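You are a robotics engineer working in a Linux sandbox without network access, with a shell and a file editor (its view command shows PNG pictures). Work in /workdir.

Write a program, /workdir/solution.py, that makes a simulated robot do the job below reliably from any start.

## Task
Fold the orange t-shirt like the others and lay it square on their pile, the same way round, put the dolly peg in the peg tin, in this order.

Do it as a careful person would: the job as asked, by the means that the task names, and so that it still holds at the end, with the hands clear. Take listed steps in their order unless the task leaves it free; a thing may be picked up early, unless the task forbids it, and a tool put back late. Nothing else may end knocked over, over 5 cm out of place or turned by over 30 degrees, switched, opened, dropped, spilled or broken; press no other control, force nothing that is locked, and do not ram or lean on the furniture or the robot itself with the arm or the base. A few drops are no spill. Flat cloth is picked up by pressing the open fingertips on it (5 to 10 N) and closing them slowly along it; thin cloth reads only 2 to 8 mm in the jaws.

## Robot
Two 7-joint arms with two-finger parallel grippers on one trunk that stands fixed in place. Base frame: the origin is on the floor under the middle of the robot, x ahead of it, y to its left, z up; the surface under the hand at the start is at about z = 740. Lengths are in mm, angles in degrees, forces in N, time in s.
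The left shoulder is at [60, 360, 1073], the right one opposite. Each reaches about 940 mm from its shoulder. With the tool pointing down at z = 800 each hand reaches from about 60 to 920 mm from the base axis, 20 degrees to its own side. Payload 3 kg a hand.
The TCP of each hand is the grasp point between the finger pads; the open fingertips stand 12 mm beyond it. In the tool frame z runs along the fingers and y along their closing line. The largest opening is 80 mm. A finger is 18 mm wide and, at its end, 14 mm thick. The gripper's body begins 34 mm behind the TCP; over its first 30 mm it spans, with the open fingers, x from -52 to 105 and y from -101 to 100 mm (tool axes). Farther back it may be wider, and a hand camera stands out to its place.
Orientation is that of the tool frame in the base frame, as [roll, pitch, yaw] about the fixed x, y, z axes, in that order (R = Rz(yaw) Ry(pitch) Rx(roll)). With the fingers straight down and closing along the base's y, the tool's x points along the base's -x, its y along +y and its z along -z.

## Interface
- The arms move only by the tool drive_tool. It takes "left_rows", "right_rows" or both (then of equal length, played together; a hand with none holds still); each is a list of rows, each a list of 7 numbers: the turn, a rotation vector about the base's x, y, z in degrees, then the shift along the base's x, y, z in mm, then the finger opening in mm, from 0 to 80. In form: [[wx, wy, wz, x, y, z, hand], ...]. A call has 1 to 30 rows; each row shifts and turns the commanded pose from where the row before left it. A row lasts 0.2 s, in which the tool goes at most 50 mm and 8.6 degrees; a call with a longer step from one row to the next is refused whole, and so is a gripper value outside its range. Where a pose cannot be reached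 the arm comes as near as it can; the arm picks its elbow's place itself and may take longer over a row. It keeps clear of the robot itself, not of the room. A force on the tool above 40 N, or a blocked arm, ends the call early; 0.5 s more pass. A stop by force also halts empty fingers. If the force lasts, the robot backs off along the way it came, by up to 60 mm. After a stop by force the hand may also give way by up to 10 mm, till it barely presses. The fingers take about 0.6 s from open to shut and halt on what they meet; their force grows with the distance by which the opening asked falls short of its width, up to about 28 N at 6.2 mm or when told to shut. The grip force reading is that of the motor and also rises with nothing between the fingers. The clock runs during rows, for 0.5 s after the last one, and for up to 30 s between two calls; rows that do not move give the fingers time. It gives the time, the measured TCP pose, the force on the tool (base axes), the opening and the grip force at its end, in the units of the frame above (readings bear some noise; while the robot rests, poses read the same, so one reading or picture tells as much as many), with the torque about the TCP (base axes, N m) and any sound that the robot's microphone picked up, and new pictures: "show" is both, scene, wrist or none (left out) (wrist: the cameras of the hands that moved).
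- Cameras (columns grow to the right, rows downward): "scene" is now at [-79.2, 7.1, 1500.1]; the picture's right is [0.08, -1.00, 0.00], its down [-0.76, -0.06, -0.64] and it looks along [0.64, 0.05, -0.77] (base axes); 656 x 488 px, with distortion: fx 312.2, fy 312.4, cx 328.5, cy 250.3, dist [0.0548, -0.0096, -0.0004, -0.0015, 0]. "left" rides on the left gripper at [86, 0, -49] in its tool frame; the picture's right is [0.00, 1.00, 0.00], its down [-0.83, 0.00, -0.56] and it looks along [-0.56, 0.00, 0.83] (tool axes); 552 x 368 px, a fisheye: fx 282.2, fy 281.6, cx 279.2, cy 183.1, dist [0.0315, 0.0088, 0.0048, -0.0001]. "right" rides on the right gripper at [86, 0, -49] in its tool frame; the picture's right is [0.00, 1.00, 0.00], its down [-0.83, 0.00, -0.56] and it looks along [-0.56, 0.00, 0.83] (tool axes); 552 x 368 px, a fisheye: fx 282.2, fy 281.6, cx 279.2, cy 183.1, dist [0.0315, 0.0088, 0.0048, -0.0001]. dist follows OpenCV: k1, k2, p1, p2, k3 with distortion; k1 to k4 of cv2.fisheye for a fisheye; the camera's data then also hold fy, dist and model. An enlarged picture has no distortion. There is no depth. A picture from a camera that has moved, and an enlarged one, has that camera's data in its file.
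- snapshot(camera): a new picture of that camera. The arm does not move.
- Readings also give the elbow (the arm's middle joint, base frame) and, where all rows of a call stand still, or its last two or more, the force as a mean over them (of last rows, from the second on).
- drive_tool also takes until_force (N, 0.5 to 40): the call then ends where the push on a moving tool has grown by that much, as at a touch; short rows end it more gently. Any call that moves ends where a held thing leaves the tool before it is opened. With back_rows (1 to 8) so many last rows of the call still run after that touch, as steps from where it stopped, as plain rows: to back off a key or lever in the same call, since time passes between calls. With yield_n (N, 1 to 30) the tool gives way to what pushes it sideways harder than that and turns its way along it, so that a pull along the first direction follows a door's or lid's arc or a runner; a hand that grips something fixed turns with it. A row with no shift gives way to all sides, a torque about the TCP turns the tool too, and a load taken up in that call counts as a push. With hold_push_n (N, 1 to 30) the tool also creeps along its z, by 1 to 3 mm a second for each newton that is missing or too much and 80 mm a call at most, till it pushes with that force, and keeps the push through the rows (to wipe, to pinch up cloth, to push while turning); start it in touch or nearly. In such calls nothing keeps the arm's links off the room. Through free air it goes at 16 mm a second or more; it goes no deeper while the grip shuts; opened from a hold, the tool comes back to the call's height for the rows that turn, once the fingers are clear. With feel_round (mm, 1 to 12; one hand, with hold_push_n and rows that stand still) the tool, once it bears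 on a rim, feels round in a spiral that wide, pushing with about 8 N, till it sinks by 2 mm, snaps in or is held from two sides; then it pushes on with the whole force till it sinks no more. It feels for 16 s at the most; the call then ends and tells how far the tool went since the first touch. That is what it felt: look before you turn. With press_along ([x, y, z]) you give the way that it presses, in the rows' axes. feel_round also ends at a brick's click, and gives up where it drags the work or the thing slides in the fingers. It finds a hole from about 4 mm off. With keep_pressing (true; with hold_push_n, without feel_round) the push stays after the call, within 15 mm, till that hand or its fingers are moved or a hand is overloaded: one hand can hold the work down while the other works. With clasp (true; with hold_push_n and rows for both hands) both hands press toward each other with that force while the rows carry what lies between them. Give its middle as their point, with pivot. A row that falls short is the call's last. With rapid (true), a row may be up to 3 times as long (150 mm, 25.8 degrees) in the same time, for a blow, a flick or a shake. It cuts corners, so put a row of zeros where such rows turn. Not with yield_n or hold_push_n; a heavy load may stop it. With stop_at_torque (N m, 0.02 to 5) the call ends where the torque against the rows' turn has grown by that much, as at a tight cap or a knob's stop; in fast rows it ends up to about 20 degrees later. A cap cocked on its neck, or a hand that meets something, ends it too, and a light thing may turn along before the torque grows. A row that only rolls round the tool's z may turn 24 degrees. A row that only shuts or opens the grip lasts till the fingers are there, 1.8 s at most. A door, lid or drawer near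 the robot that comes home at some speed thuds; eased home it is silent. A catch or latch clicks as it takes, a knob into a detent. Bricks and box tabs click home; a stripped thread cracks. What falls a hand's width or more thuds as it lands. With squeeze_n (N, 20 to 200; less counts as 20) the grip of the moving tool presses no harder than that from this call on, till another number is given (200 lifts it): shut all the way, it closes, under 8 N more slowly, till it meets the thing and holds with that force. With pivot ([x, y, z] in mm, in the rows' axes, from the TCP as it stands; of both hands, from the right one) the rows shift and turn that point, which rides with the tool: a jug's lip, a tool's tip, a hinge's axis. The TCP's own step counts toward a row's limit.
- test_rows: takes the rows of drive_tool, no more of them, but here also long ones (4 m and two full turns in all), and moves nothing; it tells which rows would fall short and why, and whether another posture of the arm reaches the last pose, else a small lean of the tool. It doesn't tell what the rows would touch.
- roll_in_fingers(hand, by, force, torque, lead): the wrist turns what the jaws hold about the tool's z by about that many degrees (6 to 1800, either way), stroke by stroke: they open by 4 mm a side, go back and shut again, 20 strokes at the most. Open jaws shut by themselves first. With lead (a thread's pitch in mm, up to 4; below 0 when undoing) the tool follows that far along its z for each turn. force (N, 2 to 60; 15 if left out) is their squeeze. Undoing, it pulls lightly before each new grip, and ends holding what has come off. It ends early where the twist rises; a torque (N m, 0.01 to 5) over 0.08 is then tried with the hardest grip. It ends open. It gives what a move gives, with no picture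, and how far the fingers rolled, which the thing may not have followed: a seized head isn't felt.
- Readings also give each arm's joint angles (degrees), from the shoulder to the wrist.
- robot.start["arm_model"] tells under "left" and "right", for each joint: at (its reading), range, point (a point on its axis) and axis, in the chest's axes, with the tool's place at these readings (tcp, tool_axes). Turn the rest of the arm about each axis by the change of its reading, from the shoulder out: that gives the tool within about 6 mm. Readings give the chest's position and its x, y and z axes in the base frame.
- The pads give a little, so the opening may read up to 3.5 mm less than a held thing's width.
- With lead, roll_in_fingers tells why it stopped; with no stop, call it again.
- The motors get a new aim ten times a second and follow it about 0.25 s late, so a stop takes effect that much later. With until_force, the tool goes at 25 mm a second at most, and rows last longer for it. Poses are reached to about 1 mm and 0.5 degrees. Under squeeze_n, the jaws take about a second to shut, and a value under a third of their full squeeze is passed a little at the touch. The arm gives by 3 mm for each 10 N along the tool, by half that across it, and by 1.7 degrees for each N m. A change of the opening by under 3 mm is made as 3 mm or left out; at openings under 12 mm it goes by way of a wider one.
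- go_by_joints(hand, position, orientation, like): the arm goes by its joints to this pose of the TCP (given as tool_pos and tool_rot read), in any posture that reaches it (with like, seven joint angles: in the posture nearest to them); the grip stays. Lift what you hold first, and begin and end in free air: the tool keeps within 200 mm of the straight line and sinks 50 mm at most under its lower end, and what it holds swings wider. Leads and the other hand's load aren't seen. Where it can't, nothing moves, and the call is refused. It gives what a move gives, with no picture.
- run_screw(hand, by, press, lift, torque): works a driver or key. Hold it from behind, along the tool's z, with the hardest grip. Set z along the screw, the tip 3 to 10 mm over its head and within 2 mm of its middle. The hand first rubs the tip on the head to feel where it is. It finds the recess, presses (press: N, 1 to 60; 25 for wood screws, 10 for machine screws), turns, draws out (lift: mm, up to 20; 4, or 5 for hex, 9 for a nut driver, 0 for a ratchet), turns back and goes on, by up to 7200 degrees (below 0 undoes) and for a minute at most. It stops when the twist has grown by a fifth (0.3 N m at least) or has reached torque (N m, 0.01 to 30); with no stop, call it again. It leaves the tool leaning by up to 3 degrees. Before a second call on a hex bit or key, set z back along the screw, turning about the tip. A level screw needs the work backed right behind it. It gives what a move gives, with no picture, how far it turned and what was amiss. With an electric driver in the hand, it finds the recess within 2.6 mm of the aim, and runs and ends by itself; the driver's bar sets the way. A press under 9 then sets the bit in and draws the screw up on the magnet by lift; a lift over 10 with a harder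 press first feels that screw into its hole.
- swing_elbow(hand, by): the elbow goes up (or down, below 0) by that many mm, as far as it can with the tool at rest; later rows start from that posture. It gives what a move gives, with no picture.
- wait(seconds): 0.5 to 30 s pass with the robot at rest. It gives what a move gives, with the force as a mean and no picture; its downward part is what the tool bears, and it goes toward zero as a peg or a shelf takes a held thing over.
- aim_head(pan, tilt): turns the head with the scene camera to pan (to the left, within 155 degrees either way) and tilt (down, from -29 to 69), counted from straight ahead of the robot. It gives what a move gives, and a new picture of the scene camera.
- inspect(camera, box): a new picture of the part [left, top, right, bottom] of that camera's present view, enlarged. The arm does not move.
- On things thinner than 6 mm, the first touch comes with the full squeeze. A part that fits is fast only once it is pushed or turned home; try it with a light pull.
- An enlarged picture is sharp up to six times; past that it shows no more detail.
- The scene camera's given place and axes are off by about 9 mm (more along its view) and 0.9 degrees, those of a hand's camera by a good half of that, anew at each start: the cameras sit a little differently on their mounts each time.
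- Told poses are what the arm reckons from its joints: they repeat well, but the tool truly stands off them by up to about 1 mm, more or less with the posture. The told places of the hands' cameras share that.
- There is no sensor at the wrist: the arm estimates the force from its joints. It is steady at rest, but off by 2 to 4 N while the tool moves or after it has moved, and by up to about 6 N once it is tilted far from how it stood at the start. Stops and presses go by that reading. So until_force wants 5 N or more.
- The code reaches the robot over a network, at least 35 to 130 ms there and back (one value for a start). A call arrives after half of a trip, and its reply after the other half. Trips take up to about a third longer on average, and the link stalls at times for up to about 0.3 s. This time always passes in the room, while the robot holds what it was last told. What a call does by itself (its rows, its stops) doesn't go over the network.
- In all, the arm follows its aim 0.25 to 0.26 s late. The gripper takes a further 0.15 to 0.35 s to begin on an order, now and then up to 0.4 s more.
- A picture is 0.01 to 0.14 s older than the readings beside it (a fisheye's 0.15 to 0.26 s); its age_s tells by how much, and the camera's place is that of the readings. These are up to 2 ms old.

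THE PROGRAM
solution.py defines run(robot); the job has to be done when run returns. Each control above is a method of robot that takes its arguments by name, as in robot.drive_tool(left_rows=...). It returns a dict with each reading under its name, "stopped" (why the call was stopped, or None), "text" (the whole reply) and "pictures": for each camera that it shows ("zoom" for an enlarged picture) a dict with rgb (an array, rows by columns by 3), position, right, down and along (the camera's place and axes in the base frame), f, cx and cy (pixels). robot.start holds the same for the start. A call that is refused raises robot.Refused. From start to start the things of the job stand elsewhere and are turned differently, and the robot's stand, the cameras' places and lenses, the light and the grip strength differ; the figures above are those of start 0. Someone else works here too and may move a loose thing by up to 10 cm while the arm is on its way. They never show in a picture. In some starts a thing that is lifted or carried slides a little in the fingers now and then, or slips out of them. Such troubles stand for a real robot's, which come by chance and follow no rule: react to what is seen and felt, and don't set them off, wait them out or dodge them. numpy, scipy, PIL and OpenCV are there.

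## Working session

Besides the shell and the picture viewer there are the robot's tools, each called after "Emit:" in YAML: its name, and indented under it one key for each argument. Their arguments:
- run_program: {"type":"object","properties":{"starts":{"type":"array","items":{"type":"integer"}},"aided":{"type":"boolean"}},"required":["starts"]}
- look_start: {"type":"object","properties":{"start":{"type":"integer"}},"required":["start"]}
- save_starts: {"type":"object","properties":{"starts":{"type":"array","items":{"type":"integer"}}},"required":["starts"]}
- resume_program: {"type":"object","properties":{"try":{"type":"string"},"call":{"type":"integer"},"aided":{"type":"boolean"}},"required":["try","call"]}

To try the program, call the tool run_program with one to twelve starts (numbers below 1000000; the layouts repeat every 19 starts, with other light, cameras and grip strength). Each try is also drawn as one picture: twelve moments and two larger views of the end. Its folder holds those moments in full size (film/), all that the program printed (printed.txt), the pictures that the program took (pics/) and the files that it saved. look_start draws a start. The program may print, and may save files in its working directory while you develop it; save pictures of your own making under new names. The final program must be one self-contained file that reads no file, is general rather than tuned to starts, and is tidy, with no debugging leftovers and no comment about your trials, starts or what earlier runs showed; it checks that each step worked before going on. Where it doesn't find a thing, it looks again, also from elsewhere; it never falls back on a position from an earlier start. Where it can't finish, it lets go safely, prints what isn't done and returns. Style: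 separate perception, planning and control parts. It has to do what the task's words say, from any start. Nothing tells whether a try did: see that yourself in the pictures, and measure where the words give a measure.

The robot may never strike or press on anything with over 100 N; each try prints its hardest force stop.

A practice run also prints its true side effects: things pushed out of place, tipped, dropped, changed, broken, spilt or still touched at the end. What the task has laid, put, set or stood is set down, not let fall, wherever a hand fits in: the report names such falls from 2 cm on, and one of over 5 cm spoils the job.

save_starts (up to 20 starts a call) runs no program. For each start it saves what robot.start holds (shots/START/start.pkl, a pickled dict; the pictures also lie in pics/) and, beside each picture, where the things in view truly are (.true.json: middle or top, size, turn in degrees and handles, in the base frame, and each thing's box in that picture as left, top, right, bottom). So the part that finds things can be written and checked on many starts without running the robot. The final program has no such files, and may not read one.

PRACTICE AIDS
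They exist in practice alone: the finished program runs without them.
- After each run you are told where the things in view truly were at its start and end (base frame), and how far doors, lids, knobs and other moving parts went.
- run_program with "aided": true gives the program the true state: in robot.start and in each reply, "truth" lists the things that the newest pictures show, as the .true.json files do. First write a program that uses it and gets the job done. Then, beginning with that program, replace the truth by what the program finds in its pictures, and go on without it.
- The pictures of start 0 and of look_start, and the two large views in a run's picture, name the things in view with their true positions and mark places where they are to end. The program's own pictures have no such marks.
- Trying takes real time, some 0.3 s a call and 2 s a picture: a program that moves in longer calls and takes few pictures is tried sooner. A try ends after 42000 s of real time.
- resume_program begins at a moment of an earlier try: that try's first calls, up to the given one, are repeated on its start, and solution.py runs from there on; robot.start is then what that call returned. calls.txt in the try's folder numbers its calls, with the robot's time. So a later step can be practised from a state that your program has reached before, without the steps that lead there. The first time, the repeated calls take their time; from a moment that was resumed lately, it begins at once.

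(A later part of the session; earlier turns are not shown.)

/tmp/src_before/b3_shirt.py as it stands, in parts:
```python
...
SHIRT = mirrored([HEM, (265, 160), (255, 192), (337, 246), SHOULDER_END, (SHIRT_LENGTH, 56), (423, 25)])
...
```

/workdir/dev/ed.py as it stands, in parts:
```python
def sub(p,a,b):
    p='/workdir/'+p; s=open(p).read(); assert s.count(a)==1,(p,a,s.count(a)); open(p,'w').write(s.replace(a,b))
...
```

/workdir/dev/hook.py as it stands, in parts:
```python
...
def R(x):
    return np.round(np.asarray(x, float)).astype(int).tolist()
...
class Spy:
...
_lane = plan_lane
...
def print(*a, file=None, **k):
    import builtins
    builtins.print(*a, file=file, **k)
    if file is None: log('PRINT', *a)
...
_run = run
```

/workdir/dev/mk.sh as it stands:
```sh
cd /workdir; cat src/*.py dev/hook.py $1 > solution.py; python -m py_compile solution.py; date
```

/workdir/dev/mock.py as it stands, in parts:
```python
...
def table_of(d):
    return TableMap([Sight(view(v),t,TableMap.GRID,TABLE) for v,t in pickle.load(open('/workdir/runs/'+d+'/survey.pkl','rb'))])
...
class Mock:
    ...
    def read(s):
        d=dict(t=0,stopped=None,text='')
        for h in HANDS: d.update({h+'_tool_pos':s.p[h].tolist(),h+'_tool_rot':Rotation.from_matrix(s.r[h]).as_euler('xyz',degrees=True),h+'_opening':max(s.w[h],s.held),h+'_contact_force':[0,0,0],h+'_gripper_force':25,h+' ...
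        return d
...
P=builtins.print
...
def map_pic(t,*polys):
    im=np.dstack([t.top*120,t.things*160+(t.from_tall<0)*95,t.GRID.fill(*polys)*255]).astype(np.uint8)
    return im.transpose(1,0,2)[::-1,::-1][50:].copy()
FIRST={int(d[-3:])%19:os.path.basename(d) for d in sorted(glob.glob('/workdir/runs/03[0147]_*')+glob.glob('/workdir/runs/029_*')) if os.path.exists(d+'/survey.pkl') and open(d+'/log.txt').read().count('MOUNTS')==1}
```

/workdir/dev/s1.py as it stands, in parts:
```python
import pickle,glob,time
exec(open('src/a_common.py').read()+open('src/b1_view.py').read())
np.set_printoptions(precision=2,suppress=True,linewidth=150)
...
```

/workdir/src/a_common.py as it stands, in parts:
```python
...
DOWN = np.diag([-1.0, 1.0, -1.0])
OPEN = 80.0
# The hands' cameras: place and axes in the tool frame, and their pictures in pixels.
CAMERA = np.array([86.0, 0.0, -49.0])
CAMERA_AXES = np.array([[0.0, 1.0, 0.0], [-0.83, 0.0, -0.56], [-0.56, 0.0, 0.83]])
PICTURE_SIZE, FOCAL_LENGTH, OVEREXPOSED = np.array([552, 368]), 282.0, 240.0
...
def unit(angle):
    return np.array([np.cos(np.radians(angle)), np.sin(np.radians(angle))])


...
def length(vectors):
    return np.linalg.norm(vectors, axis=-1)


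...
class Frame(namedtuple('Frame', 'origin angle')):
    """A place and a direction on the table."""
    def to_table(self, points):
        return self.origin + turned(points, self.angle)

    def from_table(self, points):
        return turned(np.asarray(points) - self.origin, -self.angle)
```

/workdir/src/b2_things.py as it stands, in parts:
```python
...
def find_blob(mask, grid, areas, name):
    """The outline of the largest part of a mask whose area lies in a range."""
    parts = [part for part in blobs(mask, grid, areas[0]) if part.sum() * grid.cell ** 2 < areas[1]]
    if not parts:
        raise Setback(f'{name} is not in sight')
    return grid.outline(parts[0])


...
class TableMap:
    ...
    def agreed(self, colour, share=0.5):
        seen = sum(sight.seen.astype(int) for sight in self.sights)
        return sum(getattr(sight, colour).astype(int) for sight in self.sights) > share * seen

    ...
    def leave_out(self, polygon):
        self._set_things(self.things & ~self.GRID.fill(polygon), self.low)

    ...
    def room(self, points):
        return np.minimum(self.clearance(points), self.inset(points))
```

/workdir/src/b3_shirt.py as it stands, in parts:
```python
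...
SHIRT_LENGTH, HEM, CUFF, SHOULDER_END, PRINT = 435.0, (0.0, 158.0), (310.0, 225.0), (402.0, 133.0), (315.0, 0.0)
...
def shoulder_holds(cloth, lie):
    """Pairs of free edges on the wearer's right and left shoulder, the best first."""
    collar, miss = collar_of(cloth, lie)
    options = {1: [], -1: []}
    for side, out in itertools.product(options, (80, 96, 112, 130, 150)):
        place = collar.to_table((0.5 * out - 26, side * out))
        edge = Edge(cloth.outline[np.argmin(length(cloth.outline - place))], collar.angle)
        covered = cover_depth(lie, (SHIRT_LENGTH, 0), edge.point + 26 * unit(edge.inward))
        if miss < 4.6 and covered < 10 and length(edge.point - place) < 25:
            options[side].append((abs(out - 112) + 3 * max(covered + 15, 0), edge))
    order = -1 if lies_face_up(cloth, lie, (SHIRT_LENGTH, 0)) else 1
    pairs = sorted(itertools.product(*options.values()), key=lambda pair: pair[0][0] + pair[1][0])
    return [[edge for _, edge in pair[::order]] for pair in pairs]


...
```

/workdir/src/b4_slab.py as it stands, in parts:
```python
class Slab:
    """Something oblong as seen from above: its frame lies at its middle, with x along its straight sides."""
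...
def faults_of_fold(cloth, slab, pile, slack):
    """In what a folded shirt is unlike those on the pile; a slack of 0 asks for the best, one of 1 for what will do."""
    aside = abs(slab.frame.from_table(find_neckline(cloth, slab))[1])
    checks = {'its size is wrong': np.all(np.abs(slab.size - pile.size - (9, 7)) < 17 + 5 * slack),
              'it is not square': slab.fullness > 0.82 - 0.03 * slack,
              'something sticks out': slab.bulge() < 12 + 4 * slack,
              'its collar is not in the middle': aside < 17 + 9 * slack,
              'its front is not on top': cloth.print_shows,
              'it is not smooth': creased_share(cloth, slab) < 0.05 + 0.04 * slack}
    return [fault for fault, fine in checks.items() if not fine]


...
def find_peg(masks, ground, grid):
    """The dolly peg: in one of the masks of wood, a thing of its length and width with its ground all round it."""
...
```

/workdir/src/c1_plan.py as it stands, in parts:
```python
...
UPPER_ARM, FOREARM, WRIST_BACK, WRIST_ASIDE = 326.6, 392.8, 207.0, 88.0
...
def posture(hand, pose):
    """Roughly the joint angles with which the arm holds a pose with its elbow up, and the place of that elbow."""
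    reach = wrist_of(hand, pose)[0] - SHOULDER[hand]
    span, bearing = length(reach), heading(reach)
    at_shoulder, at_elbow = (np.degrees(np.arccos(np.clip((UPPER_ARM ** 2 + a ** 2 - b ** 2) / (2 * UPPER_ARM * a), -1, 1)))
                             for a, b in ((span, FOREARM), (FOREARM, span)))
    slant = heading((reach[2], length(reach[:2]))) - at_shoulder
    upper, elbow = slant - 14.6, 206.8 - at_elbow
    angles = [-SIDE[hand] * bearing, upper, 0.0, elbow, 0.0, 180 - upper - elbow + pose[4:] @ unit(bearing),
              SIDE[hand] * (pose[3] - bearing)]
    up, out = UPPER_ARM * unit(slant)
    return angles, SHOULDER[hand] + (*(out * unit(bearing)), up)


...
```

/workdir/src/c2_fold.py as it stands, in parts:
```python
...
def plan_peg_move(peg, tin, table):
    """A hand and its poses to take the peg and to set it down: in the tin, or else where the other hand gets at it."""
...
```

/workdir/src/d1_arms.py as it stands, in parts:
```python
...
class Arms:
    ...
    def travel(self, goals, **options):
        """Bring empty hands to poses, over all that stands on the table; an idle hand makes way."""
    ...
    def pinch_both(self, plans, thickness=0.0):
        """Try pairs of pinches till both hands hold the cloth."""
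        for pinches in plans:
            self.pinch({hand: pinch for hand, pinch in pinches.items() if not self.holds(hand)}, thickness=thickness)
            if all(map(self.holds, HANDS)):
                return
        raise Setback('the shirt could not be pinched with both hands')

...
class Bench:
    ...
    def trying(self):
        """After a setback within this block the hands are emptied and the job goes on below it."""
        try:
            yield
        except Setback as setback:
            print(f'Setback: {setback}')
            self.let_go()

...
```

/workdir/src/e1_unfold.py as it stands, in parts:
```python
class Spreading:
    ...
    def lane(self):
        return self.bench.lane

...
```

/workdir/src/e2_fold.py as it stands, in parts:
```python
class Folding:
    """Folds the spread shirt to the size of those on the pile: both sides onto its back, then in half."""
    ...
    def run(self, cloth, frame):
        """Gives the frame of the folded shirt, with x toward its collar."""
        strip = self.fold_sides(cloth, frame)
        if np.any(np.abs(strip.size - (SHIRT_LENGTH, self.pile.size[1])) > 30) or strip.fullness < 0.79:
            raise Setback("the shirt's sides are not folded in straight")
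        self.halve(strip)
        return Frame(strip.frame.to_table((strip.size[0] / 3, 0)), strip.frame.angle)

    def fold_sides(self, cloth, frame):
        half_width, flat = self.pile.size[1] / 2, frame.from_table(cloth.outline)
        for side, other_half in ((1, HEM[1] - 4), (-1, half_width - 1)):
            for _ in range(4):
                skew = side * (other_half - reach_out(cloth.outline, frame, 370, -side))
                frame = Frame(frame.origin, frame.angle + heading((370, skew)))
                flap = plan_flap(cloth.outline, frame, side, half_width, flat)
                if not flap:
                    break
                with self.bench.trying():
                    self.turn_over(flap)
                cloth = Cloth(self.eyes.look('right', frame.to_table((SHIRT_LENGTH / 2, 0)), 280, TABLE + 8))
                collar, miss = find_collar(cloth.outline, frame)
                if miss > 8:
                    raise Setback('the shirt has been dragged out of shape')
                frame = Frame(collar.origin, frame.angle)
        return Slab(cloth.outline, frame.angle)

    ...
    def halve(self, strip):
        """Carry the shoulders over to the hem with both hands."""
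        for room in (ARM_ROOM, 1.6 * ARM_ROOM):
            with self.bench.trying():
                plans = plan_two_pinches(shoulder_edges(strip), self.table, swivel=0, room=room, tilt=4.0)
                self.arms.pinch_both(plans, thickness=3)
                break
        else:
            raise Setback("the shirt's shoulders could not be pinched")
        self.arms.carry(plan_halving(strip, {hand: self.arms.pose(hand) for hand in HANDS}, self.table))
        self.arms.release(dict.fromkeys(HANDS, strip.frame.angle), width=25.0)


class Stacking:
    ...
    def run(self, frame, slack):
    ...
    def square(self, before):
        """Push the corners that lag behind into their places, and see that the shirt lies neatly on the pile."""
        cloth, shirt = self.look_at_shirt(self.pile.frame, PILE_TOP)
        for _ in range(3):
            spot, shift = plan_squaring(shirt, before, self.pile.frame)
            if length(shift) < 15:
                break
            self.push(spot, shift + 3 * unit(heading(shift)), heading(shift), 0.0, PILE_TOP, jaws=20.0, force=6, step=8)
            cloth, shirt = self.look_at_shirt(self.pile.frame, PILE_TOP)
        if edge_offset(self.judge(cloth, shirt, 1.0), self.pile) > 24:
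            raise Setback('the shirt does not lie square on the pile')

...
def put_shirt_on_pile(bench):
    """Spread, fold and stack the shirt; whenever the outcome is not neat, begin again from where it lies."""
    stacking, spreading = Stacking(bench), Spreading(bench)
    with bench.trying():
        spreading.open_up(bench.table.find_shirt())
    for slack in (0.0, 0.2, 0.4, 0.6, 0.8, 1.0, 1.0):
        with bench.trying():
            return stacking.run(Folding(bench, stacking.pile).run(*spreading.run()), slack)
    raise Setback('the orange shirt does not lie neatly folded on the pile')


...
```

```bash
cd /workdir && cp -r src /tmp/src_before && python - <<'E'
exec(open('dev/ed.py').read())
sub('src/b4_slab.py',"< 0.05 + 0.04 * slack}","< 0.07 + 0.03 * slack}")
sub('src/e2_fold.py',"if length(shift) < 15:","if length(shift) < 12:")
sub('src/e2_fold.py','''    for slack in (0.0, 0.2, 0.4, 0.6, 0.8, 1.0, 1.0):
        with bench.trying():
            return stacking.run(Folding(bench, stacking.pile).run(*spreading.run()), slack)
''','''    for attempt in range(12):
        with bench.trying():
            return stacking.run(Folding(bench, stacking.pile).run(*spreading.run()), slack=min(0.2 * attempt, 1.0))
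        if bench.arms.reading['t'] > PATIENCE:
            break
''')
sub('src/a_common.py',"OPEN = 80.0\n","OPEN = 80.0\n# After so many seconds the shirt is not begun anew.\nPATIENCE = 5400.0\n")
sub('src/e2_fold.py','''                self.arms.pinch_both(plans, thickness=3)
                break
        else:''','''                self.arms.pinch_both(plans, thickness=3)
                break
            self.arms.travel({})
        else:''')
sub('src/b3_shirt.py',"(80, 96, 112, 130, 150)):","(80, 96, 112, 126, 140, 155)):")
sub('src/b3_shirt.py',"abs(out - 112) + 3","abs(out - 138) + 3")
sub('src/e2_fold.py','''        half_width, flat = self.pile.size[1] / 2, frame.from_table(cloth.outline)
        for side, other_half in ((1, HEM[1] - 4), (-1, half_width - 1)):
''','''        """Turn both sides onto the shirt's back, first the one whose sleeve is spread less."""
        half_width, flat = self.pile.size[1] / 2, frame.from_table(cloth.outline)
        first = -1 if flat[:, 1].max() > 25 - flat[:, 1].min() else 1
        for side, other_half in ((first, HEM[1] - 4), (-first, half_width - 1)):
''')
sub('src/c1_plan.py','''    at_shoulder, at_elbow = (np.degrees(np.arccos(np.clip((UPPER_ARM ** 2 + a ** 2 - b ** 2) / (2 * UPPER_ARM * a), -1, 1)))
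                             for a, b in ((span, FOREARM), (FOREARM, span)))
''','''    cosines = [(UPPER_ARM ** 2 + a ** 2 - b ** 2) / (2 * UPPER_ARM * a) for a, b in ((span, FOREARM), (FOREARM, span))]
    at_shoulder, at_elbow = np.degrees(np.arccos(np.clip(cosines, -1, 1)))
''')
E
awk 'length>120{print FILENAME": "FNR}' src/*.py; timeout 500 python /tmp/q.py
```

```text
227 Frame(origin=array([748.5, -21.8]), angle=np.float64(9.766532723904637)) 3.5400426387786865
-> the shirt does not lie square on the pile
212 Frame(origin=array([ 678.9, -257.6]), angle=np.float64(22.638553815961156)) 4.388951063156128
-> 
Setback: the orange shirt is not in sight
-> 
-> 
214 Frame(origin=array([673.3, -93.3]), angle=np.float64(18.740789160212444)) 3.4600417613983154
-> 
```

```bash
cd /workdir && cat > /tmp/r.py <<'E'
exec(open('/workdir/dev/mock.py').read())
rng=np.random.default_rng(0)
ims=[]
for lay,d in sorted(FIRST.items())+[(16,'034_start244')]:
    t=table_of(d); lane=_lane(t)
    ims.append(cv2.resize(map_pic(t,lane.to_table(SHIRT*(-1,1)+(435,0))),None,fx=.6,fy=.6,interpolation=cv2.INTER_AREA))
    try:
        ground=t.agreed('bare')|t.agreed('yellow')
        peg=find_peg([t.agreed('wood',s)&t.top for s in (.3,.5)],ground,t.GRID)
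        tin=Slab(find_blob(t.agreed('yellow'),t.GRID,(6e3,4e4),'tin'))
        t.leave_out(peg.to_table([(-70,-28),(70,-28),(70,28),(-70,28)]))
        h,take,put=plan_peg_move(peg,tin.frame,t)
        bad=0;n=0
        for k in range(6):
            p=Frame(peg.origin+100*unit(rng.uniform(0,360)),peg.angle+rng.uniform(-30,30))
            if t.room(p.to_table([(-50,0),(0,0),(50,0)])).min()<25: continue
            n+=1
            try: plan_peg_move(p,tin.frame,t)
            except Setback: bad+=1; P('   bad',R(p.origin),R(p.angle),R(t.room(p.to_table([(-50,0),(0,0),(50,0)]))))
        P(lay,d,R(peg.origin),R(tin.frame.origin),h,R(take),R(put),bad,n)
    except Setback as e: P(lay,d,e)
rows=[np.hstack(ims[i:i+4]) for i in range(0,20,4)]
cv2.imwrite('/workdir/pics/a.png',np.vstack(rows))
E
timeout 570 python /tmp/r.py
```

```text
0 037_start247 [742, 321] [729, -396] left [742, 321, 754, -31, 0, 0] [630, 80, 754, -30, 0, 0] 0 4
1 037_start248 [700, 240] [662, -460] left [700, 240, 754, -158, 0, 0] [670, 20, 754, -150, 0, 0] 0 3
2 034_start230 [746, 236] [832, -412] left [747, 236, 756, 13, 7, -5] [611, 100, 754, 0, 6, 0] 0 6
3 034_start231 [779, 2] [752, -648] right [778, 1, 754, 45, -8, -8] [752, -650, 758, 69, -4, -11] 0 5
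4 034_start232 [650, -76] [703, -662] right [650, -76, 754, 180, 0, 0] [703, -662, 758, 80, 0, 0] 0 4
   bad [574, 233] 71 [29, 39, 53]
5 031_start214 [604, 138] [633, -462] right [606, 137, 758, 61, 10, -6] [633, -462, 758, 78, 0, 0] 1 3
6 031_start215 [763, 420] [874, -366] left [765, 420, 758, -76, 12, 3] [590, 120, 754, -60, 0, 0] 0 2
7 034_start235 [809, 259] [776, -514] left [809, 259, 754, -39, 0, 0] [670, -20, 754, -30, 0, 0] 0 2
   bad [836, 219] 79 [56, 46, 37]
8 037_start255 [759, 283] [784, -365] left [759, 283, 754, -120, 0, 0] [630, 80, 754, -120, 0, 0] 1 4
9 037_start256 [722, 360] [667, -278] left [722, 360, 754, -79, 0, 0] [530, 180, 754, -90, 0, 0] 0 4
10 029_start200 [764, 304] [890, -405] left [765, 304, 756, -135, 8, 0] [630, 61, 754, -120, 3, 5] 0 4
11 030_start201 [768, 457] [754, -219] left [768, 456, 756, -143, 4, -5] [510, 200, 754, -150, 0, 0] 0 2
12 037_start259 [718, 370] [677, -353] left [718, 370, 756, -75, 6, 2] [530, 180, 754, -60, 0, 0] 0 1
13 031_start222 [610, 195] [689, -471] right [610, 195, 754, 18, 0, 0] [689, -471, 758, 108, 0, 0] 0 4
14 037_start261 [740, 362] [714, -455] left [740, 362, 754, -135, 0, 0] [590, 120, 754, -120, 0, 0] 0 6
15 034_start243 [740, 167] [705, -552] left [742, 166, 758, -114, 11, -5] [630, -80, 754, -120, 0, 0] 0 4
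16 037_start263 [727, 55] [657, -543] right [726, 55, 754, 63, -3, -5] [656, -543, 758, 65, -3, -5] 0 3
17 037_start264 [686, 454] [676, -225] left [684, 452, 755, -120, -12, -21] [674, -223, 759, -224, -17, 17] 0 5
18 034_start246 [706, 281] [795, -494] left [707, 281, 756, -137, 8, 0] [650, 41, 754, -120, 3, 5] 0 5
16 034_start244 [728, 57] [658, -542] right [728, 56, 754, 68, -2, -6] [657, -543, 758, 66, -2, -5] 0 3
```

View /workdir/pics/a.png

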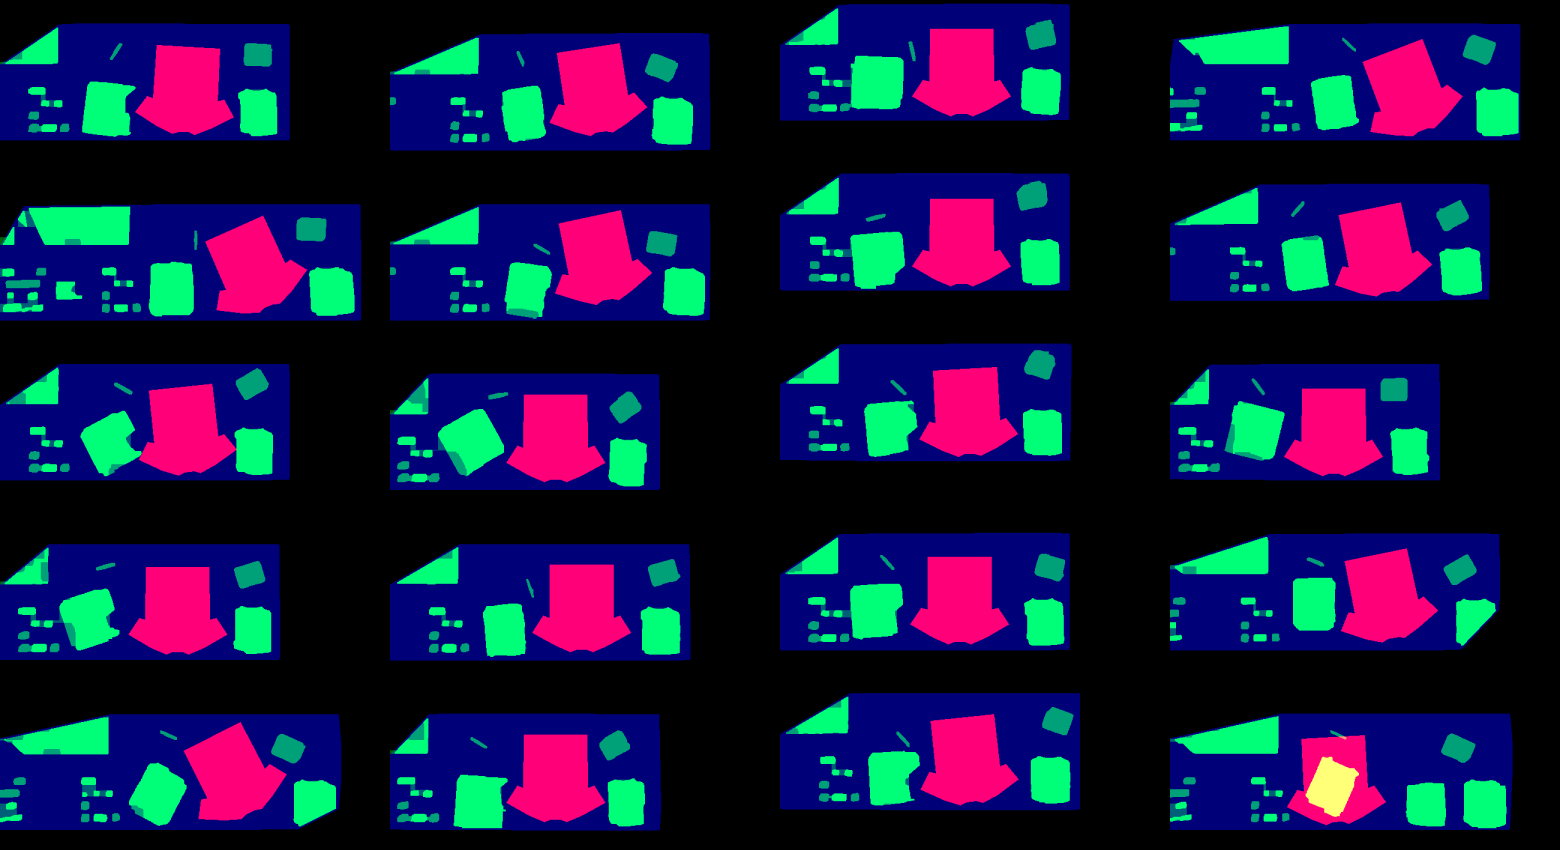

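```bash
cd /workdir && grep -l PEG runs/0[23]*/log.txt | wc -l; grep -c "missed the peg" runs/0[23]*/log.txt | grep -v ":0"; grep -h "Not done.*peg" runs/0[23]*/log.txt | sort | uniq -c; cat > /tmp/s.py <<'E'
import pickle,glob,numpy as np
for d in sorted(glob.glob('/workdir/runs/03[0147]_*')+glob.glob('/workdir/runs/029_*')):
    seen={}
    for f in sorted(glob.glob(d+'/o*.pkl'),key=lambda f:int(f.split('/o')[-1][:-4])):
        o=pickle.load(open(f,'rb'))
        for t in o['truth'] or []:
            if 'orange' in t['name']: continue
            p=t.get('middle') or t.get('top') or t.get('centre')
            if p is None: continue
            l=seen.setdefault(t['name'],[])
            if not l or np.linalg.norm(np.subtract(p[:2],l[-1][1]))>12: l.append((f.split('/')[-1][1:-4],[round(x) for x in p[:2]]))
    print(d[-12:],{k:v for k,v in seen.items() if len(v)>1 and len(v)<8})
E
python /tmp/s.py | cut -c1-260
```

```text
41
runs/030_start201/log.txt:1
runs/031_start213/log.txt:1
runs/031_start226/log.txt:1
runs/037_start261/log.txt:1
      4 PRINT Not done: the dolly peg is not in its tin
029_start190 {'dolly peg': [('01', [739, 318]), ('20', [629, 80]), ('22', [719, -388])]}
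029_start193 {'dolly peg': [('01', [774, 2]), ('18', [744, -637])]}
029_start195 {'dolly peg': [('01', [602, 137]), ('20', [629, -454])]}
029_start199 {'dolly peg': [('01', [718, 358]), ('18', [530, 180])], 'candle': [('17', [1070, 336]), ('17', [1120, 336])]}
029_start200 {'dolly peg': [('01', [760, 308]), ('17', [631, 60]), ('19', [864, -402])]}
029_start206 {'dolly peg': [('01', [722, 54]), ('21', [654, -534])]}
030_start191 {'dolly peg': [('01', [697, 242]), ('20', [530, -61]), ('22', [656, -455])]}
030_start192 {'dolly peg': [('01', [740, 235]), ('35', [610, 100]), ('37', [812, -405])]}
030_start194 {'dolly peg': [('01', [650, -79]), ('28', [696, -645])]}
030_start195 {'dolly peg': [('01', [602, 137]), ('19', [629, -453])]}
030_start197 {'dolly peg': [('01', [803, 256]), ('17', [570, -60]), ('19', [763, -509])], 'folded green t-shirt': [('01', [496, -548]), ('14', [499, -563])]}
030_start201 {'dolly peg': [('01', [762, 455]), ('17', [746, 398]), ('19', [735, 415]), ('21', [551, 160]), ('23', [744, -221])], 'folded green t-shirt': [('01', [448, -298]), ('14', [451, -313])]}
030_start202 {'dolly peg': [('01', [714, 369]), ('17', [549, 158]), ('19', [672, -351])], 'folded green t-shirt': [('01', [405, -365]), ('14', [407, -380])], 'candle': [('16', [1070, 286]), ('16', [1120, 286])]}
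030_start205 {'dolly peg': [('01', [736, 168]), ('20', [571, -140]), ('22', [693, -546])], 'folded green t-shirt': [('01', [439, -624]), ('14', [442, -645])]}
031_start212 {'dolly peg': [('01', [774, 2]), ('13', [745, -637])]}
031_start213 {'dolly peg': [('01', [650, -79]), ('13', [589, -69]), ('15', [698, -649])]}
031_start214 {'dolly peg': [('01', [602, 137]), ('18', [531, -104]), ('20', [628, -455])]}
031_start215 {'dolly peg': [('01', [760, 419]), ('18', [682, 114]), ('20', [855, -355])]}
031_start216 {}
031_start217 {'dolly peg': [('01', [754, 283]), ('20', [630, 79]), ('22', [770, -360])]}
031_start222 {'dolly peg': [('01', [608, 197]), ('20', [681, -464])]}
031_start223 {'dolly peg': [('01', [734, 360]), ('21', [570, 120]), ('23', [705, -450])]}
031_start224 {'dolly peg': [('01', [736, 169]), ('13', [574, -143])]}
031_start225 {'dolly peg': [('01', [722, 54]), ('13', [657, -535])]}
031_start226 {'dolly peg': [('01', [681, 451]), ('23', [669, -223]), ('24', [681, 452]), ('26', [598, 428])]}
031_start227 {'dolly peg': [('01', [700, 282]), ('21', [647, 40]), ('23', [707, -186]), ('25', [784, -487])]}
034_start228 {'dolly peg': [('01', [739, 318]), ('49', [802, 321]), ('78', [549, 61]), ('80', [720, -388])], 'folded green t-shirt': [('01', [442, -390]), ('74', [447, -414])]}
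034_start229 {'dolly peg': [('01', [697, 243]), ('84', [670, 1]), ('86', [654, -454])], 'folded green t-shirt': [('01', [400, -507]), ('81', [401, -524])]}
034_start230 {'dolly peg': [('01', [740, 235]), ('19', [609, 101]), ('21', [816, -407])], 'folded green t-shirt': [('01', [545, -406]), ('14', [545, -425])]}
034_start231 {'dolly peg': [('01', [774, 2]), ('30', [746, -637])], 'fan vane': [('30', [1184, -651]), ('30', [1184, -705])]}
034_start232 {'dolly peg': [('01', [650, -79]), ('18', [697, -651])], 'folded green t-shirt': [('01', [401, -739]), ('14', [404, -761])], 'shallow laundry basket': [('02', [411, 41]), ('17', [421, 31])]}
034_start235 {'dolly peg': [('01', [803, 256]), ('20', [651, -40]), ('22', [765, -513])], 'folded green t-shirt': [('01', [496, -548]), ('15', [500, -565])]}
034_start243 {'dolly peg': [('01', [736, 169]), ('35', [570, -141]), ('37', [693, -549])], 'folded green t-shirt': [('01', [439, -624]), ('31', [442, -645])]}
034_start244 {'dolly peg': [('01', [722, 54]), ('78', [658, -551])], 'peg tin': [('01', [653, -534]), ('57', [657, -555])], 'folded green t-shirt': [('01', [388, -662]), ('73', [389, -679])], 'shallow laundry basket': [('02', [434, 104]), ('06', [465, 91]), ('
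034_start245 {'dolly peg': [('01', [681, 451]), ('72', [687, 435]), ('74', [667, -225])], 'folded green t-shirt': [('01', [393, -282]), ('67', [396, -298])]}
034_start246 {'dolly peg': [('01', [700, 282]), ('51', [646, 39]), ('53', [784, -486])], 'folded green t-shirt': [('01', [503, -450]), ('47', [506, -474])]}
037_start247 {'dolly peg': [('01', [739, 318]), ('90', [630, 79]), ('92', [719, -389])]}
037_start248 {'dolly peg': [('01', [697, 243]), ('18', [510, -60]), ('20', [657, -453])]}
037_start252 {}
037_start253 {'dolly peg': [('01', [760, 419]), ('112', [471, 222])]}
037_start255 {'dolly peg': [('01', [754, 283]), ('30', [630, 79]), ('32', [771, -361])]}
037_start256 {'dolly peg': [('01', [718, 358]), ('43', [489, 180]), ('45', [658, -278])], 'candle': [('42', [1070, 336]), ('42', [1120, 336])]}
037_start257 {'dolly peg': [('01', [760, 307]), ('138', [531, -179]), ('140', [863, -399])]}
037_start258 {'dolly peg': [('01', [762, 455]), ('158', [571, -136]), ('160', [745, -222])]}
037_start259 {'dolly peg': [('01', [714, 370]), ('43', [550, 160]), ('45', [672, -349])]}
037_start261 {'dolly peg': [('01', [734, 360]), ('17', [589, 118]), ('19', [587, 32]), ('21', [704, -449])]}
037_start263 {'dolly peg': [('01', [722, 54]), ('49', [653, -543])]}
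037_start264 {'dolly peg': [('01', [681, 451]), ('17', [669, -221])]}
```

```bash
cd /workdir && cat > dev/t10.py <<'E'
PATIENCE = 1900.0
def run(robot):
    _run(Spy(robot))
E
sh dev/mk.sh dev/t10.py
```

```text
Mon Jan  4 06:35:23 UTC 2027
```

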